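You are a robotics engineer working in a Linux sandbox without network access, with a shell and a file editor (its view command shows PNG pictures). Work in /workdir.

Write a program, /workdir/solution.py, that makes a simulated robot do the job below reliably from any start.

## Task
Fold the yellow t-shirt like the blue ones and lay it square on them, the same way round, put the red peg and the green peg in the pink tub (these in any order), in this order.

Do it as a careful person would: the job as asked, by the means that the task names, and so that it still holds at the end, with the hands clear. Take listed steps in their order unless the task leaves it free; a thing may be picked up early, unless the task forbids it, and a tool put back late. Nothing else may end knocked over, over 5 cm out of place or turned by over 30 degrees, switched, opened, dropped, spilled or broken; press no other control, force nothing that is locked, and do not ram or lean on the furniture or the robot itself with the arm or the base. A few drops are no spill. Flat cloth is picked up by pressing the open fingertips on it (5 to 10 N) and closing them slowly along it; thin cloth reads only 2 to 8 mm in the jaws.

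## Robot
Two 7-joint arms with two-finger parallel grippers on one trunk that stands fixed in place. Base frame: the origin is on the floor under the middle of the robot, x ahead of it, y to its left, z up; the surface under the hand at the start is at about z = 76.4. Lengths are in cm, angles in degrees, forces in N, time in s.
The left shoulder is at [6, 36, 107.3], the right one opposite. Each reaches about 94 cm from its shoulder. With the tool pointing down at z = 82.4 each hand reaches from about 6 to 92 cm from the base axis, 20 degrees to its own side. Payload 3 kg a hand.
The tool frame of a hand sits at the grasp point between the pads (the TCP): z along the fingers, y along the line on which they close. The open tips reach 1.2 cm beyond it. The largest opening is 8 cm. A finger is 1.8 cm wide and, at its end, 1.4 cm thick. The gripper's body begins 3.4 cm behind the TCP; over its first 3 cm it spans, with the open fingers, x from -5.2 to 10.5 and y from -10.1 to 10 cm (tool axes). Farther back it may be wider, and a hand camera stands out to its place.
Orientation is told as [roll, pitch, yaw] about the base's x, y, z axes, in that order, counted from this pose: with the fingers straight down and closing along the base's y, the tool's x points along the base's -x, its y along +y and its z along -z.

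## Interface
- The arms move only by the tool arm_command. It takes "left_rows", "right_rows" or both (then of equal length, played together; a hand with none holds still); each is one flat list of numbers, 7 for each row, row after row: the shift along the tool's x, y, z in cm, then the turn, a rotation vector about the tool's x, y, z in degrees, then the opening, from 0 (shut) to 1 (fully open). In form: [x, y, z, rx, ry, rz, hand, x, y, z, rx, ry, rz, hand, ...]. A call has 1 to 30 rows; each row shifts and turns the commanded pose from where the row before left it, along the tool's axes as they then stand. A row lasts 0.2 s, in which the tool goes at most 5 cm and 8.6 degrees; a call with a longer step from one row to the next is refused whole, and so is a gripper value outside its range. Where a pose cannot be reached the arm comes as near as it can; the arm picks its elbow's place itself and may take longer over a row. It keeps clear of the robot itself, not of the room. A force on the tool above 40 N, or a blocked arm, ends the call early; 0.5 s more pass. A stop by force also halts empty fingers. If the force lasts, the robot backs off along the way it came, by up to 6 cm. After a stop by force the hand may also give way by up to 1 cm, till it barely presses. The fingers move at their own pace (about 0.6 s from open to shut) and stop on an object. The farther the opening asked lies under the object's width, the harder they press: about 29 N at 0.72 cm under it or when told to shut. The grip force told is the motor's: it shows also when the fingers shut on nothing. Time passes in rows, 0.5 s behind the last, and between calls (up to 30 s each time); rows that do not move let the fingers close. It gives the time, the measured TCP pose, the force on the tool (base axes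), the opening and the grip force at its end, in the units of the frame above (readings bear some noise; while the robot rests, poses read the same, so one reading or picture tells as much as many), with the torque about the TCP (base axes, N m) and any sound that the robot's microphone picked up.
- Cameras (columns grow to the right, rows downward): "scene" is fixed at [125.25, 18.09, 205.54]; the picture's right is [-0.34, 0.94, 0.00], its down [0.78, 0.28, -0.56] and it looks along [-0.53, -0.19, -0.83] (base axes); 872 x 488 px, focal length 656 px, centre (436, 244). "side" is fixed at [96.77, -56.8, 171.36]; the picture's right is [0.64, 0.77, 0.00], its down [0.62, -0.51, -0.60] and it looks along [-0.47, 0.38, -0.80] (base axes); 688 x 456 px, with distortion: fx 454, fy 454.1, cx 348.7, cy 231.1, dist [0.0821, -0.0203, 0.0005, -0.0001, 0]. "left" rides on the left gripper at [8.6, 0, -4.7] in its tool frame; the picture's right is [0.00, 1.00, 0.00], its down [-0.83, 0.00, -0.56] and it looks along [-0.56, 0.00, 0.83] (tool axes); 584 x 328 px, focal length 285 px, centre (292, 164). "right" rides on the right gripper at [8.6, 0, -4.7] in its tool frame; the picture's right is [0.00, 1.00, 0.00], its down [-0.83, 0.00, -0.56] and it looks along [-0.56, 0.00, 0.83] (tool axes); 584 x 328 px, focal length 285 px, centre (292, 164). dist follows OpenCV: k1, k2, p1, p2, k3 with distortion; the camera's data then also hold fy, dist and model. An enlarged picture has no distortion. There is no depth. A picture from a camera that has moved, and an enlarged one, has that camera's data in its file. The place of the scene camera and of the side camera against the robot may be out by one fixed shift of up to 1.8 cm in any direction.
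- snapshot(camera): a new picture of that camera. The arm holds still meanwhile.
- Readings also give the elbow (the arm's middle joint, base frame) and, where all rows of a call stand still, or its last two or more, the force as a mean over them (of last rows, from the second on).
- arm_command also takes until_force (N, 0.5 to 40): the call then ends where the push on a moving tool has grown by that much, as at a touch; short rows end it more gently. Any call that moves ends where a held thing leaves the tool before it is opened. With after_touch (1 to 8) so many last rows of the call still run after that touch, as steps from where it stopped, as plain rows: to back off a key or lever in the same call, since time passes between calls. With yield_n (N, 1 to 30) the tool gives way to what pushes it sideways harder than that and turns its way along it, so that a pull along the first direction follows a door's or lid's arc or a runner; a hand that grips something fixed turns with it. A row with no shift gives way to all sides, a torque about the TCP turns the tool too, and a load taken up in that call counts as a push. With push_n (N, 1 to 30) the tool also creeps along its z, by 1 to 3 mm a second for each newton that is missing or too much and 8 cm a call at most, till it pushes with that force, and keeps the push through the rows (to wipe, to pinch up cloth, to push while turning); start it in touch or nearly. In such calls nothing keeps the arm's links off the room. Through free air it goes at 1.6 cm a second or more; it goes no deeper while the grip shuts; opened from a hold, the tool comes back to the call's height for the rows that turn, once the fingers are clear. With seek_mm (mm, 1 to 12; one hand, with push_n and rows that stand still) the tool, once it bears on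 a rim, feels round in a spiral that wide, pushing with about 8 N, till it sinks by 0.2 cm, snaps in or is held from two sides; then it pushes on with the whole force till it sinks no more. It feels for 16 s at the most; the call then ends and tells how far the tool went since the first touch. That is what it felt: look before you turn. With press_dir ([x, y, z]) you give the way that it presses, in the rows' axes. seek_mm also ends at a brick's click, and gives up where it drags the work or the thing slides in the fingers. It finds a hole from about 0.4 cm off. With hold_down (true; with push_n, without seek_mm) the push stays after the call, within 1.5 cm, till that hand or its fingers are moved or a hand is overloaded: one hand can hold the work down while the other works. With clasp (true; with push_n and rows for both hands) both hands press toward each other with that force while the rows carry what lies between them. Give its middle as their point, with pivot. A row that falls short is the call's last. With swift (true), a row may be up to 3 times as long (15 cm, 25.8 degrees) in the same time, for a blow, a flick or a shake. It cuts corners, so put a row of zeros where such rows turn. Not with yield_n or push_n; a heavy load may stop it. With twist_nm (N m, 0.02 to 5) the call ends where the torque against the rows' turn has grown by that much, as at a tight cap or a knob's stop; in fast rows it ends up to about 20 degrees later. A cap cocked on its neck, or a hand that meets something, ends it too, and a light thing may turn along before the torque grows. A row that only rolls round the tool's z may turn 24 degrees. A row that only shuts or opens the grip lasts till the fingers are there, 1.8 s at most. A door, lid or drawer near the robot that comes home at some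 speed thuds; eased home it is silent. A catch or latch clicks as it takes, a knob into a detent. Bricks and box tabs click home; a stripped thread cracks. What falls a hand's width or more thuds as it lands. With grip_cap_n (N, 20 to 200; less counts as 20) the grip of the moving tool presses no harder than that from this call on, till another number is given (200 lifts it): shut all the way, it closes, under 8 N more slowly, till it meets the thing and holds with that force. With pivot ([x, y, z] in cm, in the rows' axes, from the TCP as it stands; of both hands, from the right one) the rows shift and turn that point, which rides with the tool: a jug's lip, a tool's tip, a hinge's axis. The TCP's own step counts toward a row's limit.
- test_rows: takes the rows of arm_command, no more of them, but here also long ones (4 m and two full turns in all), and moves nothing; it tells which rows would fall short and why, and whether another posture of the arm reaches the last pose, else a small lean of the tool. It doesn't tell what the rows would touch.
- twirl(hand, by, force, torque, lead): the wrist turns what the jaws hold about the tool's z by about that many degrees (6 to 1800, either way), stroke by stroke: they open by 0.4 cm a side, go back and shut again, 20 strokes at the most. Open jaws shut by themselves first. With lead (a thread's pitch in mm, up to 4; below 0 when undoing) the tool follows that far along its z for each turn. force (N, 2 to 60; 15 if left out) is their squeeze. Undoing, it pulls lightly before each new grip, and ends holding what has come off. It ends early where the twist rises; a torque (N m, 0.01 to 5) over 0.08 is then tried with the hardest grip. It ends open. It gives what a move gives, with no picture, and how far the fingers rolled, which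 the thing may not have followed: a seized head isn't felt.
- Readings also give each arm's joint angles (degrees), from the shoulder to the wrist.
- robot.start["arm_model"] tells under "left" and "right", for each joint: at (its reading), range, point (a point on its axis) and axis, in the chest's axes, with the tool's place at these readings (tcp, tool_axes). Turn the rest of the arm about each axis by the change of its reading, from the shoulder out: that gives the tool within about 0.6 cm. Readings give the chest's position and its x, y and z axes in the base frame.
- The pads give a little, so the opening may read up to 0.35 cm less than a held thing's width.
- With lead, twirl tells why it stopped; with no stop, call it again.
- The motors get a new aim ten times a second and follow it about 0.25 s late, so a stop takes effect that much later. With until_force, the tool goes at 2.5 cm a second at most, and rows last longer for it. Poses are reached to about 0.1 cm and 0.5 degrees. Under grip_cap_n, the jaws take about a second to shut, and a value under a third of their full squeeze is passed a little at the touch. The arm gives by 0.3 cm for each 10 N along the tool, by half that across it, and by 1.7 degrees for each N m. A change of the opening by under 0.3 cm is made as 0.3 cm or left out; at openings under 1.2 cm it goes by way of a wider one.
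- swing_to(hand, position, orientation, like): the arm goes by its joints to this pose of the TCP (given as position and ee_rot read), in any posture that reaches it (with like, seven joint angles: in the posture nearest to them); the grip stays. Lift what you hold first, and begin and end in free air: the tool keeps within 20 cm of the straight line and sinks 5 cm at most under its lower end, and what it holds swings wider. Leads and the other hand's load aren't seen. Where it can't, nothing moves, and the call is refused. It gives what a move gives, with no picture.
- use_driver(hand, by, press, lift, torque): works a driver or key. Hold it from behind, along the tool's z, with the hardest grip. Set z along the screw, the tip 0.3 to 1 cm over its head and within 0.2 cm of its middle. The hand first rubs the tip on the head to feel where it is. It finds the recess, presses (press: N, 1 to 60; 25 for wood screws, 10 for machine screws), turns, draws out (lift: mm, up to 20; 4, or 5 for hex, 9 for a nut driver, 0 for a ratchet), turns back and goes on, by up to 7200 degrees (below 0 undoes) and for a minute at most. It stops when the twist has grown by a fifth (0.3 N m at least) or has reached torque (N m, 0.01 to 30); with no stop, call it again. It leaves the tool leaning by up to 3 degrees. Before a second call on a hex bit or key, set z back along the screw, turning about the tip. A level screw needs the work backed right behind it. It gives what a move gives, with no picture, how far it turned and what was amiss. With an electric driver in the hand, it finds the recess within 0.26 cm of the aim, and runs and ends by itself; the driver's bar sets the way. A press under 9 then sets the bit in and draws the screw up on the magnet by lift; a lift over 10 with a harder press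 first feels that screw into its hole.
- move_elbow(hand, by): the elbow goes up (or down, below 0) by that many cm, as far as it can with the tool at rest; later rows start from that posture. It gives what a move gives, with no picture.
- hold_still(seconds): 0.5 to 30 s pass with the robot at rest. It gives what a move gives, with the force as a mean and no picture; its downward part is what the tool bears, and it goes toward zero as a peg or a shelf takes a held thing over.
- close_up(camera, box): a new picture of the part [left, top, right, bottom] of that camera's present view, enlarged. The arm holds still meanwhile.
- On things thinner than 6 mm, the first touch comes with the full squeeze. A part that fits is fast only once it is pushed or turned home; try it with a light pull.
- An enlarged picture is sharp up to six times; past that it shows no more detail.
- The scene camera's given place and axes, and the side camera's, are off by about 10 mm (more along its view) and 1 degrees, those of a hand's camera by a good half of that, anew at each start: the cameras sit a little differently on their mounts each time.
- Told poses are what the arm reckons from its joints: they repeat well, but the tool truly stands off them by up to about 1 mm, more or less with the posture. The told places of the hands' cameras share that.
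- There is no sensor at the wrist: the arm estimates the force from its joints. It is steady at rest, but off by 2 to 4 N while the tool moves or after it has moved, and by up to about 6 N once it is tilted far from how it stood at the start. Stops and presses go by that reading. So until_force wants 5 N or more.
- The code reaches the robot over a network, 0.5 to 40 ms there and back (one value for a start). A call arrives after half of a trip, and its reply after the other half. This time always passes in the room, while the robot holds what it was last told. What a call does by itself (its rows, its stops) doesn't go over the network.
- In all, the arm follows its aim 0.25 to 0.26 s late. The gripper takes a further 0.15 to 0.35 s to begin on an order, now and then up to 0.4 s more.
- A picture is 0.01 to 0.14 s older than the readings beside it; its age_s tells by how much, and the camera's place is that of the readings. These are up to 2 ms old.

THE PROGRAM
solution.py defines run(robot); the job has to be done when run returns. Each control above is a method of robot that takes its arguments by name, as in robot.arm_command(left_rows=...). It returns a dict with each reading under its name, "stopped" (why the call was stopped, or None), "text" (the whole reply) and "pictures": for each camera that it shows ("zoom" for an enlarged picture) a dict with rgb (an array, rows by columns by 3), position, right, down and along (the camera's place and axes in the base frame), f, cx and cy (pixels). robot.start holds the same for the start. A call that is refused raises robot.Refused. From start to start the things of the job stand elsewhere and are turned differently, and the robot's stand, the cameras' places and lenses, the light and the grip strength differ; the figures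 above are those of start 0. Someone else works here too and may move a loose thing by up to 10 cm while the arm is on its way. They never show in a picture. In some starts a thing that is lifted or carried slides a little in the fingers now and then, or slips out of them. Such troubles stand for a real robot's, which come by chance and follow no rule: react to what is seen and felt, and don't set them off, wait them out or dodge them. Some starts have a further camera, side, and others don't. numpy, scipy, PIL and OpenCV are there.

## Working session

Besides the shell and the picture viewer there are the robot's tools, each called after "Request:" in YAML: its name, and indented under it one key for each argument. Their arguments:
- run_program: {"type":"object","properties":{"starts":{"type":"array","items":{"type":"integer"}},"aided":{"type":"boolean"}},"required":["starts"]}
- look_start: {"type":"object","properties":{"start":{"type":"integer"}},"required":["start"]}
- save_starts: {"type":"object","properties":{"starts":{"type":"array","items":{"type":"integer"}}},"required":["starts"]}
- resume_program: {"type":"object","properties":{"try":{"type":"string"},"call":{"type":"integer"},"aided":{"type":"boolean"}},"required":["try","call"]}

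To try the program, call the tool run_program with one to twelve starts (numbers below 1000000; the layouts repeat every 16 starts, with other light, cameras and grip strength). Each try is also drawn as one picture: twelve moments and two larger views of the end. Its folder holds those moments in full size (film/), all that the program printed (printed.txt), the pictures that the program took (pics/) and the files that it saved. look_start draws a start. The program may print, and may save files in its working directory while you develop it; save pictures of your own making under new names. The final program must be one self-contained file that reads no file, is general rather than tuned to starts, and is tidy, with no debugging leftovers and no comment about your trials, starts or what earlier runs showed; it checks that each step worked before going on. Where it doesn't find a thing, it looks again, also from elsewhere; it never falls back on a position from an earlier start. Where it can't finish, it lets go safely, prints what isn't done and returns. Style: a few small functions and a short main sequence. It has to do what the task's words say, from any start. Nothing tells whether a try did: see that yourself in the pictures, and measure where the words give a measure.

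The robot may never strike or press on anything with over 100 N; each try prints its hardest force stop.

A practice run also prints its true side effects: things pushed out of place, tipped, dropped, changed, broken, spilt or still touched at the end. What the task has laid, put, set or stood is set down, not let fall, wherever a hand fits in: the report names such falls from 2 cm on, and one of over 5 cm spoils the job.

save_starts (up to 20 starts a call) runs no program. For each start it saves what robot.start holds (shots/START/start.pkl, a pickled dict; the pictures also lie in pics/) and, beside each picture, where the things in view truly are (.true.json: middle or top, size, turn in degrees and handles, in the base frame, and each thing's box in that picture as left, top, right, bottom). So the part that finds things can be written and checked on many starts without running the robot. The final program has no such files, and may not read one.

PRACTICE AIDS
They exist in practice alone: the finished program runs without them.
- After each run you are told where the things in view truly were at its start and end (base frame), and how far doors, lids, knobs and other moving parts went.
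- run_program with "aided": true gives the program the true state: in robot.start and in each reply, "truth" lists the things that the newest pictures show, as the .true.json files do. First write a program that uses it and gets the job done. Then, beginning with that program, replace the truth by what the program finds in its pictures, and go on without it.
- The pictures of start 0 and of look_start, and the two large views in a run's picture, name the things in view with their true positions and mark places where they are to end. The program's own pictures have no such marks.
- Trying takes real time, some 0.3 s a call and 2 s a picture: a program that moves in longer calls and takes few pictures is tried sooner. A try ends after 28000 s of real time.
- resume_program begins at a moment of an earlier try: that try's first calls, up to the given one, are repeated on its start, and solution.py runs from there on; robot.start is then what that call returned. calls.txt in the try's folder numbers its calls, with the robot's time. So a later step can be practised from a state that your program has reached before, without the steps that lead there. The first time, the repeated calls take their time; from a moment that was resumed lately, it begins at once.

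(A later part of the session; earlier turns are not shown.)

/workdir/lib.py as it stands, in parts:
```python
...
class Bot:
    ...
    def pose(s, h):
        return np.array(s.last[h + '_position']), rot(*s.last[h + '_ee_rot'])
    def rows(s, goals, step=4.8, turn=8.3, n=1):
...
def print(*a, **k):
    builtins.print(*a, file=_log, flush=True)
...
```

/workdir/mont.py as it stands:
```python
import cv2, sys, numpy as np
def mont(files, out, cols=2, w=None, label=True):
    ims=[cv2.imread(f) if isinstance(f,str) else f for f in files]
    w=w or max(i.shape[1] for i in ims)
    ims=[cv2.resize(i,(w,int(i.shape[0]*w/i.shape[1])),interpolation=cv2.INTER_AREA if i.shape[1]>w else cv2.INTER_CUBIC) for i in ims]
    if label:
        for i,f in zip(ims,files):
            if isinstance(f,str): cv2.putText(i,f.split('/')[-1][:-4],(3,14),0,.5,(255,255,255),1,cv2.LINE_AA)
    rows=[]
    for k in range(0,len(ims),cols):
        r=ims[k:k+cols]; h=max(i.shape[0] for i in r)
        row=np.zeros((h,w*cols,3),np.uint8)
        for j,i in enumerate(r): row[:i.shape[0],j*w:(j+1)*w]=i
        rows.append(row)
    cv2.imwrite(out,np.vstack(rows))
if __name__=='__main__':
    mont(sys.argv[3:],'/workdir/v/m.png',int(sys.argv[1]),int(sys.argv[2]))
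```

Request:
run_program:
  starts: [1,2,3,4]
  aided: true

```text
start 1: the program ran to its end; ended at 46 s after 37 calls; force stops 0; side effects: none; picture: runs/004_start1/film.png
truly, at the start (base frame, cm): yellow t-shirt middle [41.2, -52.5, 78.6], its own corners (two of the hem, then the upper outer ends) [[36.4, -55.3, 76.7], [41.5, -51.9, 76.6], [45.1, -58.3, 76.5], [35.6, -41.5, 76.6]], the middle of its top edge [45.4, -48.5, 76.6], 22% lying open; red peg middle [67.5, 37.1, 78.0], turned -156.0 degrees; pink tub top [64.0, 47.0, 77.6], turned -79.0 degrees; green peg middle [64.9, 27.5, 77.8], turned -86.0 degrees; right tool box catch middle [68.8, -37.7, 89.6], turned to 0.0 degrees (shut 0.0, open 100.0); folded blue t-shirt middle [44.6, 37.5, 80.3], turned -77.0 degrees; peg tub middle [64.0, 47.0, 79.2], turned -79.0 degrees; washing board middle [52.0, 38.5, 76.8], turned -79.0 degrees; folded blue t-shirt middle [44.8, 37.3, 78.2], turned -80.0 degrees; tool box lid middle [80.0, -48.7, 93.0], turned to -0.0 degrees (shut 0.0, open 105.0); left tool box catch middle [91.2, -37.7, 89.6], turned to 0.0 degrees (shut 0.0, open 100.0); spray bottle trigger middle [101.7, -26.6, 98.9], turned to -0.0 degrees (shut 0.0, open 20.0); tool box middle [80.0, -49.0, 82.5], turned 180.0 degrees
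truly, at the end (base frame, cm): yellow t-shirt middle [45.1, -3.9, 77.2], its own corners (two of the hem, then the upper outer ends) [[47.6, -10.4, 76.6], [45.7, -19.3, 79.5], [63.2, -16.2, 76.5], [34.6, 21.3, 77.0]], the middle of its top edge [57.7, 8.7, 76.6], 67% lying open; red peg middle [67.5, 37.1, 78.0], turned -156.0 degrees; pink tub top [64.0, 47.0, 77.6], turned -79.0 degrees; green peg middle [64.9, 27.5, 77.8], turned -86.0 degrees; folded blue t-shirt middle [44.6, 37.5, 80.3], turned -77.0 degrees; folded blue t-shirt middle [44.8, 37.3, 78.2], turned -80.0 degrees; washing board middle [52.0, 38.5, 76.8], turned -79.0 degrees
truly, parts that move: right tool box catch turns from 0 (shut) to 100 (open) degrees: 0 at the start, 0 to 0 on the way, 0 at the end; tool box lid turns from 0 (shut) to 105 (open) degrees: -0 at the start, -0 to -0 on the way, -0 at the end; left tool box catch turns from 0 (shut) to 100 (open) degrees: 0 at the start, 0 to 0 on the way, 0 at the end; spray bottle trigger turns from 0 (shut) to 20 (open) degrees: -0 at the start, -0 to -0 on the way, -0 at the end

start 2: the program ran to its end; ended at 58 s after 37 calls; force stops 0; side effects: none; picture: runs/004_start2/film.png
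truly, at the start (base frame, cm): yellow t-shirt middle [44.5, -51.7, 78.6], its own corners (two of the hem, then the upper outer ends) [[39.1, -53.0, 76.7], [45.1, -51.3, 76.6], [46.4, -58.5, 76.5], [42.7, -39.6, 76.5]], the middle of its top edge [49.8, -49.3, 76.6], 22% lying open; red peg middle [66.3, 21.3, 77.2], turned -9.0 degrees; pink tub top [65.5, 41.0, 77.6], turned -90.0 degrees; green peg middle [66.6, 32.0, 78.0], turned 145.0 degrees; right tool box catch middle [68.8, -37.7, 89.6], turned to 0.0 degrees (shut 0.0, open 100.0); folded blue t-shirt middle [44.6, 35.5, 80.3], turned -89.0 degrees; folded blue t-shirt middle [44.5, 34.7, 78.2], turned -91.0 degrees; washing board middle [52.0, 35.0, 76.8], turned -90.0 degrees; peg tub middle [65.5, 41.0, 79.2], turned -90.0 degrees; tool box lid middle [80.0, -48.7, 93.0], turned to -0.0 degrees (shut 0.0, open 105.0); left tool box catch middle [91.2, -37.7, 89.6], turned to 0.0 degrees (shut 0.0, open 100.0)
truly, at the end (base frame, cm): yellow t-shirt middle [39.5, -8.1, 77.8], its own corners (two of the hem, then the upper outer ends) [[53.7, -5.8, 76.7], [36.5, -26.3, 76.6], [37.5, -28.2, 76.8], [37.2, 19.7, 76.7]], the middle of its top edge [44.6, -3.6, 77.0], 35% lying open; red peg middle [66.3, 21.3, 77.2], turned -9.0 degrees; pink tub top [65.5, 41.0, 77.6], turned -90.0 degrees; green peg middle [66.6, 32.0, 78.0], turned 145.0 degrees; folded blue t-shirt middle [44.6, 35.5, 80.3], turned -89.0 degrees; folded blue t-shirt middle [44.5, 34.7, 78.2], turned -91.0 degrees; washing board middle [52.0, 35.0, 76.8], turned -90.0 degrees
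truly, parts that move: right tool box catch turns from 0 (shut) to 100 (open) degrees: 0 at the start, 0 to 0 on the way, 0 at the end; tool box lid turns from 0 (shut) to 105 (open) degrees: -0 at the start, -0 to -0 on the way, -0 at the end; left tool box catch turns from 0 (shut) to 100 (open) degrees: 0 at the start, 0 to 0 on the way, 0 at the end; spray bottle trigger turns from 0 (shut) to 20 (open) degrees: -0 at the start, -0 to -0 on the way, -0 at the end

start 3: the program crashed; ended at 0 s after 1 calls; force stops 0; side effects: none; picture: runs/004_start3/film.png
truly, at the start (base frame, cm): yellow t-shirt middle [46.5, -57.2, 78.6], its own corners (two of the hem, then the upper outer ends) [[41.5, -59.7, 76.7], [46.9, -56.6, 76.6], [49.9, -63.3, 76.5], [41.8, -45.9, 76.6]], the middle of its top edge [51.0, -53.6, 76.6], 22% lying open; red peg middle [70.5, 26.5, 78.0], turned 0.0 degrees; pink tub top [70.5, 36.0, 77.6], turned -90.0 degrees; green peg middle [70.5, 21.5, 78.0], turned 0.0 degrees; folded blue t-shirt middle [49.6, 30.5, 80.3], turned -89.0 degrees; folded blue t-shirt middle [49.5, 29.7, 78.2], turned -91.0 degrees; washing board middle [57.0, 30.0, 76.8], turned -90.0 degrees; right tool box catch middle [73.8, -42.7, 89.6], turned to 0.0 degrees (shut 0.0, open 100.0); peg tub middle [70.5, 36.0, 79.2], turned -90.0 degrees
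truly, at the end (base frame, cm): yellow t-shirt middle [46.5, -57.2, 78.6], its own corners (two of the hem, then the upper outer ends) [[41.5, -59.7, 76.7], [46.9, -56.6, 76.6], [49.9, -63.3, 76.5], [41.8, -45.9, 76.6]], the middle of its top edge [51.0, -53.6, 76.6], 22% lying open; red peg middle [70.5, 26.5, 78.0], turned 0.0 degrees; pink tub top [70.5, 36.0, 77.6], turned -90.0 degrees; green peg middle [70.5, 21.5, 78.0], turned 0.0 degrees; folded blue t-shirt middle [49.6, 30.5, 80.3], turned -89.0 degrees; folded blue t-shirt middle [49.5, 29.7, 78.2], turned -91.0 degrees; washing board middle [57.0, 30.0, 76.8], turned -90.0 degrees; right tool box catch middle [73.8, -42.7, 89.6], turned to 0.0 degrees (shut 0.0, open 100.0); peg tub middle [70.5, 36.0, 79.2], turned -90.0 degrees
truly, parts that move: right tool box catch turns from 0 (shut) to 100 (open) degrees: 0 at the start, 0 to 0 on the way, 0 at the end
Traceback (most recent call last):
  File "solution.py", line 30, in run
    b.move(right=([*p, 95], R, .6), left=([45, 35, 110], rot(0, -70, -60)))
    ~~~~~~^^^^^^^^^^^^^^^^^^^^^^^^^^^^^^^^^^^^^^^^^^^^^^^^^^^^^^^^^^^^^^^^^
  File "/workdir/lib.py", line 40, in move
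    s.send(s.rows(goals, step, turn, n), **kw)
    ~~~~~~^^^^^^^^^^^^^^^^^^^^^^^^^^^^^^^^^^^^
  File "/workdir/lib.py", line 33, in send
    L = s.last = s.r.arm_command(**{h + '_rows': [float(v) for r in x[i:i + 30] for v in r] for h, x in rows.items()}, **kw)
                 ~~~~~~~~~~~~~~~^^^^^^^^^^^^^^^^^^^^^^^^^^^^^^^^^^^^^^^^^^^^^^^^^^^^^^^^^^^^^^^^^^^^^^^^^^^^^^^^^^^^^^^^^^^^
Refused: 1.00125 is not a number from 0 to 1

start 4: the program ran to its end; ended at 52 s after 37 calls; force stops 0; side effects: none; picture: runs/004_start4/film.png
truly, at the start (base frame, cm): yellow t-shirt middle [48.5, -46.5, 78.6], its own corners (two of the hem, then the upper outer ends) [[43.1, -47.9, 76.7], [49.0, -45.9, 76.6], [50.7, -53.1, 76.5], [46.1, -34.4, 76.6]], the middle of its top edge [53.6, -43.8, 76.6], 22% lying open; red peg middle [70.5, 36.5, 78.0], turned 0.0 degrees; pink tub top [70.5, 46.0, 77.6], turned -90.0 degrees; green peg middle [67.7, 31.0, 78.0], turned 91.0 degrees; right tool box catch middle [73.8, -32.7, 89.6], turned to 0.0 degrees (shut 0.0, open 100.0); folded blue t-shirt middle [49.6, 40.5, 80.3], turned -89.0 degrees; folded blue t-shirt middle [49.5, 39.7, 78.2], turned -91.0 degrees; washing board middle [57.0, 40.0, 76.8], turned -90.0 degrees; peg tub middle [70.5, 46.0, 79.2], turned -90.0 degrees; tool box lid middle [85.0, -43.7, 93.0], turned to -0.0 degrees (shut 0.0, open 105.0); left tool box catch middle [96.2, -32.7, 89.6], turned to 0.0 degrees (shut 0.0, open 100.0)
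truly, at the end (base frame, cm): yellow t-shirt middle [45.2, -3.9, 77.2], its own corners (two of the hem, then the upper outer ends) [[55.2, -6.1, 76.6], [35.7, -25.8, 76.6], [64.0, -16.2, 76.5], [32.7, 19.0, 76.6]], the middle of its top edge [55.3, 8.3, 76.6], 61% lying open; red peg middle [70.5, 36.5, 78.0], turned 0.0 degrees; pink tub top [70.5, 46.0, 77.6], turned -90.0 degrees; green peg middle [67.7, 31.0, 78.0], turned 91.0 degrees; folded blue t-shirt middle [49.6, 40.5, 80.3], turned -89.0 degrees; folded blue t-shirt middle [49.5, 39.7, 78.2], turned -91.0 degrees
truly, parts that move: right tool box catch turns from 0 (shut) to 100 (open) degrees: 0 at the start, 0 to 0 on the way, 0 at the end; tool box lid turns from 0 (shut) to 105 (open) degrees: -0 at the start, -0 to -0 on the way, -0 at the end; left tool box catch turns from 0 (shut) to 100 (open) degrees: 0 at the start, 0 to 0 on the way, 0 at the end; spray bottle trigger turns from 0 (shut) to 20 (open) degrees: -0 at the start, -0 to -0 on the way, -0 at the end
```

```bash
cd /workdir; for d in $(ls -d runs/* | tail -4); do echo $d; grep -v '^t=' $d/log.txt; grep stopped $d/log.txt; tail -3 $d/log.txt | head -1 | cut -c1-40; done
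```

```text
runs/004_start1
   shirt [[51.4, -5.5, 111.5], [55.5, 1.4, 120.3], [59.8, 1.8, 119.5], [51.2, 3.4, 105.8]] [54.3, 4.0, 118.6] 0.13 136.4
   shirt [[51.8, -4.0, 111.1], [55.5, 2.4, 120.3], [59.8, 2.9, 119.5], [50.9, 5.3, 105.9]] [54.2, 5.0, 118.8] 0.14 136.4
   shirt [[52.9, 5.0, 126.9], [46.8, -6.0, 110.7], [47.8, -2.7, 111.4], [49.9, 0.3, 152.8]] [54.9, -0.1, 132.4] 0.11 156.9
   shirt [[52.8, 5.0, 126.9], [46.8, -6.0, 110.7], [47.7, -2.7, 111.4], [49.9, 0.3, 152.8]] [54.8, -0.1, 132.4] 0.11 156.9
   shirt [[52.8, 5.0, 126.9], [46.6, -6.0, 110.7], [47.6, -2.6, 111.4], [49.9, 0.3, 152.8]] [54.8, -0.1, 132.4] 0.11 156.9
   shirt [[52.6, 5.2, 126.8], [46.8, -5.7, 110.7], [47.6, -2.4, 111.3], [49.8, 0.4, 152.8]] [54.8, 0.4, 132.4] 0.11 156.9
   shirt [[52.7, 5.3, 127.0], [46.5, -4.8, 110.5], [46.2, -1.0, 111.5], [49.9, 0.4, 152.8]] [54.6, 0.1, 132.4] 0.1 156.9
L 42.7499391812433
   shirt [[52.6, -9.5, 111.8], [52.7, -24.7, 129.6], [57.7, -15.7, 98.5], [53.2, 17.5, 128.7]] [57.8, 8.5, 106.8] 0.17 133.0
   shirt [[52.6, -9.5, 111.8], [52.7, -24.7, 129.6], [57.7, -15.7, 98.5], [53.2, 17.5, 128.7]] [57.8, 8.5, 106.9] 0.17 133.0
   shirt [[47.6, -10.4, 76.6], [45.7, -19.3, 79.5], [63.2, -16.2, 76.5], [34.6, 21.3, 77.0]] [57.7, 8.7, 76.6] 0.67 80.8
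   shirt [[47.6, -10.4, 76.6], [45.7, -19.3, 79.5], [63.2, -16.2, 76.5], [34.6, 21.3, 77.0]] [57.7, 8.7, 76.6] 0.67 80.8
t=46.3 n=11 real 22/351 l: [45.19, 34.96
runs/004_start2
   shirt [[52.0, -0.4, 109.8], [53.2, -1.0, 113.7], [52.5, -5.0, 116.2], [51.4, 6.0, 104.4]] [55.8, 0.3, 115.8] 0.13 135.5
   shirt [[52.2, 0.6, 109.8], [53.4, -0.1, 113.7], [52.6, -4.2, 116.1], [51.5, 7.3, 104.7]] [55.9, 1.2, 115.9] 0.13 135.6
   shirt [[52.5, 0.5, 124.7], [51.1, -2.4, 109.9], [53.6, -2.8, 111.2], [48.8, 1.5, 153.7]] [49.6, 4.6, 133.7] 0.12 157.7
   shirt [[52.5, 0.6, 124.7], [51.1, -2.2, 109.9], [53.6, -2.5, 111.2], [48.8, 1.5, 153.7]] [49.6, 4.6, 133.7] 0.12 157.7
   shirt [[52.5, 0.8, 124.7], [51.2, -1.9, 109.9], [53.6, -2.2, 111.1], [48.8, 1.5, 153.7]] [49.6, 4.7, 133.7] 0.12 157.7
   shirt [[52.3, 1.1, 124.7], [51.3, -1.6, 110.0], [53.5, -2.0, 111.1], [48.8, 1.5, 153.7]] [50.1, 5.2, 133.8] 0.12 157.7
   shirt [[50.1, 4.9, 125.3], [52.7, 2.9, 110.4], [53.6, 0.7, 111.0], [48.8, 1.4, 153.7]] [50.8, 4.6, 133.6] 0.1 157.7
L 43.142950756757465
   shirt [[55.8, -5.3, 107.4], [53.7, -25.7, 125.6], [54.3, -26.0, 126.9], [52.8, 17.6, 130.4]] [58.4, -3.0, 118.9] 0.2 132.4
   shirt [[55.8, -5.3, 107.4], [53.7, -25.7, 125.6], [54.3, -26.0, 126.9], [52.8, 17.6, 130.4]] [58.3, -3.0, 118.9] 0.2 132.4
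   shirt [[53.7, -5.8, 76.7], [36.5, -26.3, 76.6], [37.5, -28.2, 76.8], [37.2, 19.7, 76.7]] [44.6, -3.6, 77.0] 0.35 82.1
   shirt [[53.7, -5.8, 76.7], [36.5, -26.3, 76.6], [37.5, -28.2, 76.8], [37.2, 19.7, 76.7]] [44.6, -3.6, 77.0] 0.35 82.1
t=58.0 n=11 real 14/423 l: [44.95, 35.07
runs/004_start3
runs/004_start4
   shirt [[50.9, 0.7, 109.7], [53.9, 2.1, 119.7], [54.7, -1.2, 116.6], [48.4, 6.8, 105.4]] [55.5, 4.6, 116.7] 0.15 135.6
   shirt [[51.3, 0.7, 109.7], [53.9, 2.2, 119.8], [54.8, -1.2, 116.6], [48.7, 7.0, 105.4]] [55.5, 4.7, 116.8] 0.15 135.6
   shirt [[43.2, -7.0, 124.8], [52.3, -0.1, 108.9], [54.5, -2.6, 111.3], [49.2, 0.8, 153.2]] [49.1, 5.1, 134.5] 0.14 157.1
   shirt [[43.2, -6.9, 124.8], [52.3, -0.2, 108.9], [54.5, -2.6, 111.3], [49.2, 0.8, 153.2]] [49.1, 5.1, 134.5] 0.14 157.1
   shirt [[43.2, -6.8, 124.8], [52.3, -0.2, 108.9], [54.6, -2.6, 111.3], [49.2, 0.8, 153.2]] [49.1, 5.1, 134.5] 0.14 157.1
   shirt [[43.5, -7.1, 124.8], [52.2, 0.4, 109.0], [54.6, -2.1, 111.4], [49.2, 0.9, 153.3]] [48.8, 4.9, 134.6] 0.14 157.2
   shirt [[47.7, -5.3, 123.9], [52.4, 4.7, 109.1], [55.2, 1.8, 111.8], [49.2, 0.8, 153.2]] [48.2, 4.4, 134.6] 0.12 157.1
L 44.13780465768545
   shirt [[55.1, -4.6, 105.1], [53.8, -25.4, 125.5], [57.8, -16.0, 100.4], [53.0, 18.2, 129.5]] [56.9, 8.6, 109.3] 0.18 132.2
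   shirt [[55.1, -4.6, 105.1], [53.8, -25.4, 125.5], [57.9, -16.0, 100.4], [53.0, 18.2, 129.5]] [57.0, 8.5, 109.3] 0.18 132.2
   shirt [[55.2, -6.1, 76.6], [35.7, -25.8, 76.6], [64.0, -16.2, 76.5], [32.7, 19.0, 76.6]] [55.3, 8.3, 76.6] 0.61 80.8
   shirt [[55.2, -6.1, 76.6], [35.7, -25.8, 76.6], [64.0, -16.2, 76.5], [32.7, 19.0, 76.6]] [55.3, 8.3, 76.6] 0.61 80.8
t=51.9 n=11 real 15/365 l: [44.84, 35.14
```

```bash
cd /workdir/runs; ls 004_start4/pics | grep png | tr '\n' ' '; f() { ls $1/pics/*.png | tail -$2 | head -$3; }; python3 /workdir/mont.py 3 584 $(f 004_start4 8 8) $(f 004_start1 2 1); cat 004_start4/log.txt | grep '^t=' | cut -c1-30 | tr '\n' ';'
```

```text
000_left.png 000_right.png 000_scene.png 000_side.png 009_scene.png 011_left.png 013_left.png 016_left.png 022_right.png 023_scene.png 024_scene.png 026_right.png 028_right.png 031_right.png 032_scene.png 036_scene.png 037_side.png 043_right.png 044_scene.png t=2.8 n=11 real 3/3 l: [44.99,;t=3.9 n=3 real 5/8 r: [48.5, -;t=5.7 n=1 real 16/24 r: [48.46;t=8.2 n=10 real 23/47 r: [48.3;t=11.5 n=10 real 26/73 r: [49.;t=13.2 n=2 real 12/85 r: [49.9;t=15.0 n=3 real 12/98 l: [39.1;t=17.3 n=9 real 18/118 l: [49.;t=19.3 n=1 real 14/133 l: [49.;t=20.8 n=4 real 12/147 r: [49.;t=22.3 n=1 real 14/161 r: [49.;t=25.1 n=11 real 19/180 l: [50;t=26.3 n=3 real 7/186 l: [49.9;t=27.5 n=3 real 8/199 r: [41.3;t=30.5 n=8 real 19/219 r: [52.;t=36.1 n=1 real 32/253 r: [52.;t=40.4 n=12 real 34/289 l: [55;t=41.3 n=2 real 6/295 r: [55.1;t=43.2 n=5 real 12/310 l: [71.;t=47.2 n=17 real 30/340 l: [36;t=48.5 n=1 real 10/350 l: [36.;t=51.9 n=11 real 15/365 l: [44;
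```

View /workdir/v/m.png

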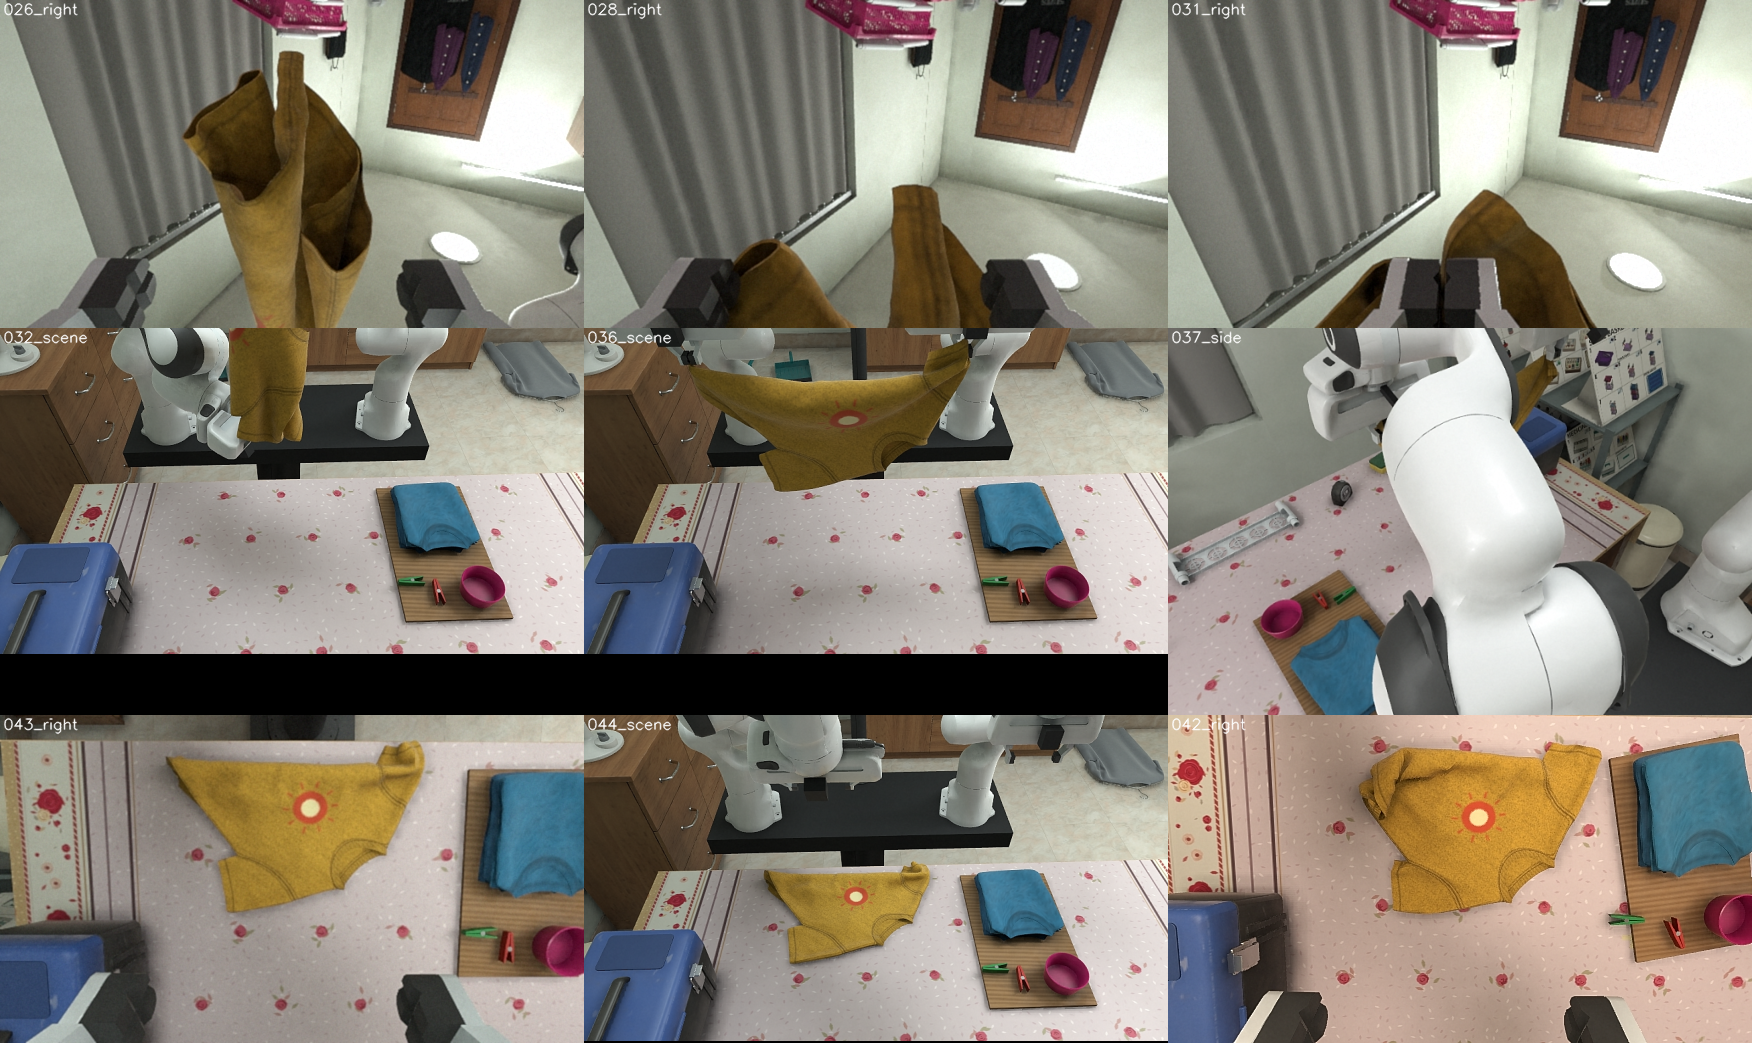

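```bash
cd /workdir; cat > vis.py <<'E'
import json, cv2, numpy as np
def load(f):
    p = json.load(open(f[:-4] + '.json')); p = {k: (np.array(v) if isinstance(v, list) else v) for k, v in p.items()}
    p['rgb'] = cv2.imread(f)[:, :, ::-1].copy(); return p
def project(p, P):
    d = np.asarray(P, float) - p['position']; z = d @ p['along']
    return np.stack([p['cx'] + p['f'] * (d @ p['right']) / z, p['cy'] + p['f'] * (d @ p['down']) / z], -1)
def top(p, x0, x1, y0, y1, res=.1, z=76.6):
    X, Y = np.meshgrid(np.arange(x0, x1, res), np.arange(y0, y1, res), indexing='ij')
    uv = project(p, np.stack([X, Y, 0 * X + z], -1)).astype(np.float32) - .5
    return cv2.remap(p['rgb'], uv[..., 0], uv[..., 1], cv2.INTER_CUBIC)
def grid(im, x0, y0, res, step=5):
    im = im.copy()
    for x in range(int(np.ceil(x0 / step) * step), int(x0 + im.shape[0] * res), step):
        r = int((x - x0) / res); im[r, ::4] = 0; cv2.putText(im, str(x), (0, r), 0, .4, (0, 0, 255), 1)
    for y in range(int(np.ceil(y0 / step) * step), int(y0 + im.shape[1] * res), step):
        c = int((y - y0) / res); im[::4, c] = 0; cv2.putText(im, str(y), (c, 10), 0, .4, (0, 0, 255), 1)
    return im
E
python3 - <<'E'
from vis import *
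a=grid(top(load('runs/004_start4/pics/043_right.png'),28,72,-32,26,.07),28,-32,.07)
b=grid(top(load('runs/002_start0/pics/002_left.png'),38,82,10,50,.07,81.2),38,10,.07)
cv2.imwrite('v/m.png',np.hstack([a,b])[:,:,::-1])
E
```

```text
(no output)
```

View /workdir/v/m.png

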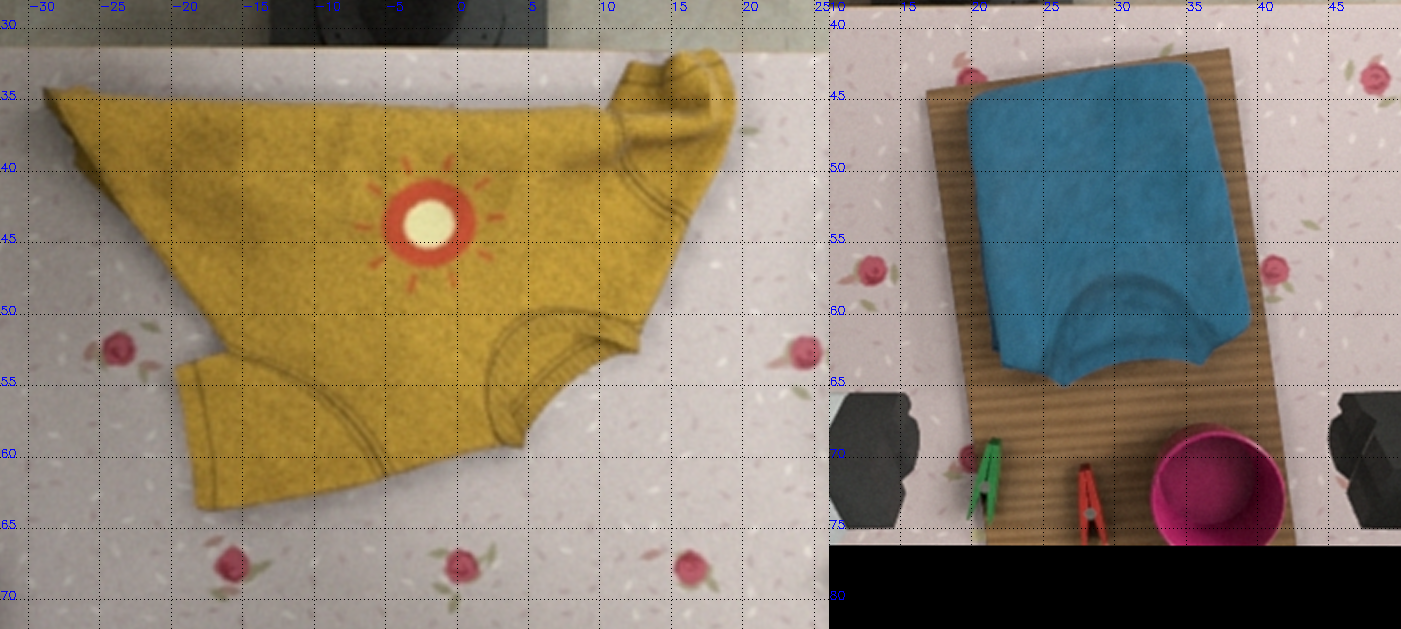

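```bash
cd /workdir; python3 - <<'E'
from vis import *
import glob
out=[]
for i in range(16):
    for cam in ('scene','right','left'):
        f=f'shots/{i}/pics/000_{cam}.png'; p=load(f); T=json.load(open(f[:-4]+'.true.json'))['things']
        s=f'{i} {cam}'
        hsv=cv2.cvtColor(cv2.GaussianBlur(p['rgb'],(0,0),1).astype(np.float32)/255,cv2.COLOR_RGB2HSV)
        for t in T:
            if t['name']=='yellow t-shirt': P=np.array(t['centre'])+[0,0,3]; n='Y'
            elif t['name']=='washing board': P=np.array(t['centre'])+[8,-3,.4]; n='B'
            elif t['name']=='folded blue t-shirt' and t['centre'][2]>80: P=np.array(t['centre'])+[0,0,1]; n='P'
            else: continue
            u,v=project(p,P).astype(int)
            if 3<u<hsv.shape[1]-3 and 3<v<hsv.shape[0]-3:
                s+=f' {n}%.0f/%.2f/%.2f'%tuple(np.median(hsv[v-3:v+4,u-3:u+4].reshape(-1,3),0))
        out.append(s)
for k in range(16): print(' | '.join(out[3*k:3*k+3]))
E
```

```text
0 scene Y39/0.72/0.59 P198/0.60/0.48 B31/0.48/0.47 | 0 right Y38/0.71/0.50 | 0 left B30/0.48/0.44
1 scene Y36/0.74/0.76 P192/0.42/0.54 B28/0.53/0.65 | 1 right | 1 left B32/0.51/0.57
2 scene Y39/0.58/0.55 P203/0.61/0.46 B31/0.47/0.40 | 2 right | 2 left P203/0.62/0.43 B29/0.48/0.40
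3 scene Y42/0.65/0.62 P203/0.57/0.59 B31/0.34/0.52 | 3 right | 3 left B31/0.43/0.46
4 scene Y43/0.69/0.60 P199/0.58/0.54 B33/0.40/0.52 | 4 right | 4 left P199/0.61/0.42 B32/0.49/0.43
5 scene Y39/0.68/0.60 B30/0.41/0.60 P201/0.52/0.58 | 5 right | 5 left
6 scene Y37/0.66/0.55 P200/0.61/0.42 B31/0.52/0.37 | 6 right | 6 left B31/0.47/0.40
7 scene Y39/0.53/0.84 P200/0.48/0.75 B31/0.48/0.69 | 7 right B29/0.49/0.63 | 7 left B28/0.53/0.57
8 scene Y37/0.64/0.52 P203/0.61/0.40 B29/0.47/0.32 | 8 right | 8 left P203/0.64/0.49 B31/0.43/0.44
9 scene Y40/0.68/0.71 B30/0.40/0.60 P200/0.54/0.58 | 9 right | 9 left B30/0.50/0.60
10 scene Y38/0.69/0.67 P196/0.50/0.58 B30/0.48/0.56 | 10 right | 10 left B31/0.52/0.40
11 scene Y36/0.64/0.81 P200/0.47/0.67 B27/0.49/0.68 | 11 right | 11 left P199/0.59/0.58 B31/0.51/0.60
12 scene Y37/0.70/0.61 P199/0.50/0.36 B8/0.81/0.24 | 12 right Y39/0.71/0.58 | 12 left P199/0.59/0.40 B29/0.55/0.41
13 scene Y40/0.71/0.66 P199/0.53/0.60 B31/0.42/0.60 | 13 right B29/0.51/0.62 | 13 left P199/0.61/0.54 B31/0.50/0.54
14 scene Y39/0.70/0.57 B28/0.39/0.53 P202/0.56/0.56 | 14 right Y38/0.72/0.56 | 14 left
15 scene Y39/0.71/0.40 P201/0.59/0.48 B7/0.62/0.61 | 15 right | 15 left P199/0.60/0.44 B31/0.51/0.53
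```

```bash
cd /workdir; cat > dev.py <<'E'
"""Practice harness: logs calls and the truth, saves debug pictures."""
import os, time, builtins, json, cv2, numpy as np
np.set_printoptions(precision=1, suppress=True)
_log = open('log.txt', 'a')
def log(*a, **k): builtins.print(*a, file=_log, flush=True)
def start_no():
    import re
    return int(re.search(r'start(\d+)', os.getcwd()).group(1))
count = [0]
def save(name, rgb):
    count[0] += 1; cv2.imwrite(f'd{count[0]:02d}_{name}.png', np.ascontiguousarray(rgb[:, :, ::-1]))
class Spy:
    def __init__(s, robot):
        s.r = robot; s.start = robot.start; s.Refused = robot.Refused; s.t0 = time.time(); s.n = 0; s.truth = robot.start.get('truth')
    def __getattr__(s, name):
        def call(**kw):
            r = getattr(s.r, name)(**kw); s.n += 1
            if name in ('snapshot', 'close_up'):
                s.truth = r.get('truth') or s.truth
                y = [t for t in r.get('truth') or [] if t['name'] == 'yellow t-shirt']
                log(f'#{s.n} {name} {kw}', *([y[0]['own_corners'], y[0]['neck'], y[0]['lies_open'], y[0]['top_z']] if y else []))
                if r.get('truth'): json.dump(r['truth'], open(f'truth{s.n:03d}.json', 'w'))
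            elif 't' in r:
                hs = [h for h in ('left', 'right') if h + '_rows' in kw or kw.get('hand') == h]
                log(f"#{s.n} t={r['t']} real {time.time() - s.t0:.0f}", *[f"{h[0]}{len(kw.get(h + '_rows', [])) // 7}: {np.array(r[h+'_position'])} {np.round(r[h+'_ee_rot'])} F{r[h+'_force'][2]} o{r[h+'_opening']}" for h in hs], {k: v for k, v in kw.items() if 'rows' not in k} or '', r['stopped'] or '', *[l for l in r['text'].split('\n') if ':' not in l[:24] or 'sound' in l or 'short' in l])
            return r
        return call
E
cat > core.py <<'E'
import cv2
import numpy as np
from scipy import ndimage
from scipy.optimize import least_squares
from scipy.spatial.transform import Rotation
from dev import log, save

HANDS = ("left", "right")
SIDE = {"left": 1, "right": -1}
SHOULDER = {hand: np.array([6.0, 36.0 * SIDE[hand], 107.3]) for hand in HANDS}
TABLE = 76.4
TIP = 1.2
CELL = 0.25
ORIGIN = np.array([10.0, -110.0])
GRID = ORIGIN + CELL * np.stack(np.mgrid[:380, :800], -1)
HALF = np.array([(0, 1.7), (2.7, 1.3), (5.2, 0), (14.1, 4.6), (25.3, 11.4), (20.8, 19.8), (16.6, 18.7), (15.5, 41), (0, 41)])
OUTLINE = np.vstack([HALF, HALF[-2:0:-1] * (-1, 1)])

def unit(v):
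    return np.asarray(v, float) / (np.linalg.norm(v) + 1e-9)
def heading(v):
    return np.degrees(np.arctan2(v[1], v[0]))
def toward(a):
    return np.array([np.cos(np.radians(a)), np.sin(np.radians(a))])
def wrap(a, period=360):
    return (a + period / 2) % period - period / 2
def at(xy, h):
    return np.array([xy[0], xy[1], TABLE + h])
def axes(roll=0, pitch=0, yaw=0):
    return Rotation.from_euler("xyz", [roll, pitch, yaw], degrees=True).as_matrix() @ np.diag([-1.0, 1.0, -1.0])
def leaned(hand, point, yaw):
    out = point[:2] - SHOULDER[hand][:2]
    for lean in np.radians(np.arange(0, 64, 2)):
        if np.hypot(np.linalg.norm(out) - 22.8 * np.sin(lean + 0.4), point[2] + 22.8 * np.cos(lean + 0.4) - SHOULDER[hand][2]) < 69:
            break
    lean = min(lean, np.radians(14 + 5 * max(0, point[2] - TABLE - 2)))
    return Rotation.from_rotvec(lean * np.append(toward(heading(out) - 90), 0)).as_matrix() @ axes(yaw=yaw)

class Arms:
    def __init__(self, robot):
        self.robot, self.state = robot, robot.start
        self.grip = {h: 0.0 if self.state[h + "_opening"] < 1.2 else min(1.0, self.state[h + "_opening"] / 8) for h in HANDS}
    def position(self, hand):
        return np.array(self.state[hand + "_position"])
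    def axes(self, hand):
        return axes(*self.state[hand + "_ee_rot"])
    def send(self, rows, **options):
        for first in range(0, len(next(iter(rows.values()))), 30):
            flat = {h + "_rows": np.ravel(r[first:first + 30]).tolist() for h, r in rows.items()}
            self.state = self.robot.arm_command(**flat, **options)
            self.grip.update({h: flat[h + "_rows"][-1] for h in rows})
            if self.state["stopped"]:
                return False
        return True
    def follow(self, legs, **options):
        """legs: list of dicts hand -> (point, yaw or axes), with 'step' and 'grip'."""
        hands = [h for h in HANDS if any(h in leg for leg in legs)]
        now = {h: (self.position(h), self.axes(h)) for h in hands}
        rows, grip = {h: [] for h in hands}, dict(self.grip)
        for leg in legs:
            goal = dict(now)
            for h in hands:
                if h in leg:
                    p, R = leg[h]
                    goal[h] = (np.asarray(p, float), leaned(h, p, R) if np.ndim(R) == 0 else R)
                    grip[h] = leg.get("grip", grip[h])
            turn = {h: Rotation.from_matrix(now[h][1].T @ goal[h][1]).as_rotvec(degrees=True) for h in hands}
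            n = int(max(max(np.linalg.norm(goal[h][0] - now[h][0]) / leg.get("step", 4.8), np.linalg.norm(turn[h]) / 8.4) for h in hands)) + 1
            for h in hands:
                R, shift = now[h][1], (goal[h][0] - now[h][0]) / n
                for _ in range(n):
                    rows[h].append([*(R.T @ shift), *(turn[h] / n), grip[h]])
                    R = R @ Rotation.from_rotvec(turn[h] / n, degrees=True).as_matrix()
            now = goal
        return self.send(rows, **options)
    def jaws(self, hands, opening, **options):
        return self.send({h: [[0] * 6 + [opening]] for h in hands}, **options)
    def picture(self, camera):
        return self.robot.snapshot(camera=camera)["pictures"][camera]

def project(p, P):
    d = P - p["position"]
    z = np.maximum(d @ p["along"], 1e-3)
    return np.stack([p["cx"] + p["f"] * (d @ p["right"]) / z, p["cy"] + p["f"] * (d @ p["down"]) / z], -1)
def plan_view(p, h=0.3, fingers=True):
    uv = project(p, np.dstack([GRID, np.full(GRID.shape[:2], TABLE + h)])).astype(np.float32) - 0.5
    rgb = p["rgb"].copy()
    if fingers:
        rgb[232:, :215] = rgb[232:, 370:] = 0
    return cv2.remap(rgb, uv[..., 0], uv[..., 1], cv2.INTER_LINEAR)
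def hsv(rgb):
    return np.moveaxis(cv2.cvtColor(cv2.GaussianBlur(rgb, (0, 0), 0.8).astype(np.float32) / 255, cv2.COLOR_RGB2HSV), -1, 0)
def largest(mask, clean=3):
    mask = cv2.morphologyEx(mask.astype(np.uint8), cv2.MORPH_OPEN, np.ones((clean, clean)))
    n, labels, stats, _ = cv2.connectedComponentsWithStats(mask)
    return ndimage.binary_fill_holes(labels == 1 + np.argmax(stats[1:, 4])) if n > 1 else mask > 0
def yellow(rgb):
    h, s, v = hsv(rgb)
    return largest((h > 31) & (h < 58) & (s * h / 60 / (1.001 - s) > 0.85) & (v > 0.1))
def blue(rgb):
    h, s, v = hsv(rgb)
    return largest((h > 180) & (h < 212) & (s > 0.33) & (v > 0.12))
def view_pose(xy, height, yaw=0, lean=26):
    R = axes(0, lean, yaw)
    return at(xy, height) - R @ (8.6, 0, -4.7), R
def cell(xy):
    return np.round((np.asarray(xy) - ORIGIN) / CELL).astype(int)
def placed(points, neck, angle):
    """Shirt coordinates (across, down from the neck) to the table; angle is the collar's heading."""
    points = np.asarray(points, float)
    return neck + points[..., :1] * toward(angle + 90) - points[..., 1:] * toward(angle)
def match(mask, top, bottom):
    """Best pose of the strip of the outline between two distances from the neck."""
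    k = 2; res = CELL * k
    r0, c0 = np.maximum(np.argwhere(mask).min(0) - 80, 0); r1, c1 = np.argwhere(mask).max(0) + 80
    small = cv2.resize(mask[r0:r1, c0:c1].astype(np.float32), None, fx=1 / k, fy=1 / k, interpolation=cv2.INTER_AREA)
    mid = (top + bottom) / 2; n = 44
    shape = np.zeros((2 * n + 1, 2 * n + 1), np.uint8)
    cv2.fillPoly(shape, [np.round(((OUTLINE - (0, mid)) / res + n) * 16).astype(np.int32)], 1, shift=4)
    d = (ndimage.distance_transform_edt(shape) - ndimage.distance_transform_edt(1 - shape)) * res
    v, u = (np.mgrid[:2 * n + 1, :2 * n + 1] - n) * res; v = v + mid
    w = np.where(d > 0, np.where(d < 2.5, 1, .15), np.where(d > -2.5, -1., 0)) * (v > top) * (v < bottom) * (abs(u) < (15 if top < 0 else 19))
    w = np.where(w > 0, w / w[w > 0].sum(), w / -w[w < 0].sum()).astype(np.float32)
    best = (-1,)
    for a in range(0, 360, 4):
        M = cv2.getRotationMatrix2D((n, n), a + 180, 1)
        sc = cv2.filter2D(small, -1, cv2.warpAffine(w, M, w.shape), borderType=cv2.BORDER_CONSTANT)
        _, s, _, (c, r) = cv2.minMaxLoc(sc)
        if s > best[0]:
            centre = ORIGIN + CELL * (np.array([r0, c0]) + k * np.array([r, c]) + (k - 1) / 2)
            best = (s, centre + mid * toward(a), a)
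    return best
def show(name, rgb, mask=None, polys=(), pts=(), centre=None):
    im = rgb.copy()
    if mask is not None:
        cv2.drawContours(im, cv2.findContours(mask.astype(np.uint8), 0, 1)[0], -1, (0, 255, 0), 1)
        if centre is None and mask.any(): centre = GRID[mask].mean(0)
    for p in polys: cv2.polylines(im, [cell(p)[:, ::-1].astype(np.int32)], True, (0, 0, 255), 1)
    for p in pts: cv2.circle(im, tuple(int(v) for v in cell(p[:2])[::-1]), 3, (255, 0, 0), -1)
    if centre is not None:
        r, c = cell(centre); im = np.pad(im, ((150, 150), (150, 150), (0, 0)))[r + 20:r + 280, c:c + 300]
    save(name, im)
E
cat > solution.py <<'E'
import sys; sys.path.insert(0, '/workdir')
from core import *
import dev
def look(arms, xy, hand='right'):
    o = 'left' if hand == 'right' else 'right'
    arms.follow([{h: (arms.position(h) + (0, 0, max(0, TABLE + 14 - arms.position(h)[2])), arms.axes(h)) for h in HANDS},
                 {hand: view_pose(xy, 62), o: (at((40, xy[1] + 58 * SIDE[o]), 35), 0), 'grip': 1}])
    rgb = plan_view(arms.picture(hand)); return rgb, yellow(rgb)
def near_yaw(hand, xy, closing):
    mid = heading(xy - SHOULDER[hand][:2])
    return mid + wrap(closing - 90 - mid, 180)
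def pinch(arms, spots, g=.45):
    arms.follow([{**{h: (at(p, 10), axes(yaw=y)) for h, (p, y) in spots.items()}, 'grip': g}, {h: (at(p, 3.2), axes(yaw=y)) for h, (p, y) in spots.items()}])
    arms.send({h: [[0, 0, .4, 0, 0, 0, g]] * 2 + [[0] * 6 + [g]] + [[0] * 7] for h in spots}, push_n=7)
def tips(mask):
    P = GRID[mask]; H = cv2.convexHull(P.astype(np.float32))[:, 0]
    D = np.linalg.norm(H[:, None] - H, axis=2); i, j = np.unravel_index(D.argmax(), D.shape)
    out = []
    for t in sorted([H[i], H[j]], key=lambda p: -p[1]):
        d = unit(P[np.linalg.norm(P - t, axis=1) < 6].mean(0) - t); out.append((t + 2.5 * d, heading(d)))
    return out
def trail(arms, edge, yl):
    p = arms.position('right'); x = edge + 18
    arms.follow([{'right': (at(p, 45), arms.axes('right'))}, {'right': (at((x, yl - 64), 52), 0)}])
    arms.follow([{'right': (at((x, yl - 9), 4), 0)}])
    arms.jaws(['right'], .7)
def spread(arms, spots, edge, yc, span, drop, away):
    Y = {h: y for h, (p, y) in spots.items()}
    line = heading(spots['left'][0] - spots['right'][0]) - 90
    Y = {h: Y[h] - wrap(line) for h in Y}
    def both(x, h, **k): return {**{n: (at((x, yc + SIDE[n] * span / 2), h), Y[n]) for n in HANDS}, **k}
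    a, b = (edge + 2, edge + 5 + drop) if away else (edge + 9 + drop, edge + 6)
    arms.follow([{h: (at(p, 25), y) for h, (p, y) in spots.items()}, both((a + b) / 2, drop + 8), both(a, drop + 6)])
    arms.picture('left'); arms.picture('right'); arms.picture('scene')
    arms.follow([both(a, drop + 2), both(b, 3, step=4)])
    arms.jaws(HANDS, .5)
def run(robot):
    robot = dev.Spy(robot); arms = Arms(robot); k = dev.start_no()
    T = {t['name']: t for t in robot.start['truth']}
    pile = np.array(T['washing board']['centre'][:2]); edge = pile[0] - 25; yl = pile[1] - 12; yc = yl - 28
    C = {'left': pile + (-8, 32), 'right': np.array([edge + 18, yc - 3])}
    for yaw, hgt, lean in ((0, 62, 26), (-60, 32, 30), (60, 32, 30), (0, 26, 0)):
        arms.follow([{h: view_pose(C[h] - (0 if lean else 14, 0), hgt, yaw * SIDE[h], lean) for h in HANDS}])
        arms.picture('left'); arms.picture('right')
    p = np.array(T['yellow t-shirt']['centre'][:2]) + ((0, 0), (-4, 0), (0, 4), (0, -4))[k % 4]
    arms.follow([{'right': (at(p, 20), 0), 'left': (at((40, yl + 30), 35), 0), 'grip': .5}, {'right': (at(p, 4.6), 0)}])
    arms.jaws(['right'], 0)
    trail(arms, edge, yl)
    c = np.array([edge + 18, yc])
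    rgb, m = look(arms, c); t = tips(m); show('a', rgb, m, pts=[t[1][0]])
    pinch(arms, {'right': (t[1][0], near_yaw('right', t[1][0], t[1][1] + 90))})
    trail(arms, edge, yl)
    rgb, m = look(arms, c); t = tips(m); show('b', rgb, m, pts=[t[0][0], t[1][0]])
    spots = {h: (p, near_yaw(h, p, a + 90)) for h, (p, a) in zip(HANDS, t)}
    pinch(arms, spots)
    spread(arms, spots, edge, yc - 2, np.linalg.norm(t[0][0] - t[1][0]) + 1, 30, True)
    rgb, m = look(arms, c)
    up, low = match(m, -3, 12), match(m, 28, 44); log('match', up, low)
    pts = placed([(-12.5, 6.3), (12.5, 6.3)], *up[1:]) if up[0] > low[0] else placed([(-13, 38.3), (13, 38.3)], *low[1:])
    a = (up if up[0] > low[0] else low)[2]
    show('c', rgb, m, [placed(OUTLINE, *max(up, low, key=lambda s: s[0])[1:])], pts)
    pts = sorted(pts, key=lambda p: -p[1]); line = heading(pts[0] - pts[1])
    spots = {h: (p, line + (180 if h == 'left' else 0) - (360 if h == 'left' else 0)) for h, p in zip(HANDS, pts)}
    pinch(arms, spots)
    spread(arms, spots, edge, yc, np.linalg.norm(pts[0] - pts[1]), 37, k % 2)
    rgb, m = look(arms, c + (5, 0)); show('d', rgb, m)
    robot.close_up(camera='right', box=[120, 20, 464, 250])
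E
python3 - <<'E'
import sys; sys.path.insert(0,'/workdir')
import os; os.chdir('/workdir/v')
from core import *
import vis,time
for f in ('004_start4/pics/043_right.png','004_start1/pics/042_right.png'):
    rgb=plan_view(vis.load('/workdir/runs/'+f)); t=time.time(); m=yellow(rgb); up=match(m,-3,12); lo=match(m,28,44); print(up,lo,time.time()-t)
    show('t',rgb,m,[placed(OUTLINE,*up[1:])])
E
python3 mont.py 2 400 v/d0*_t.png
```

```text
(0.901260256767273, array([55.6,  8.3]), 40) (0.6301639676094055, array([ 19.9, -10.6]), 192) 0.4440116882324219
(0.8588393330574036, array([57.8,  8.8]), 40) (0.6516855359077454, array([21.7, -7.6]), 188) 0.3800060749053955
```

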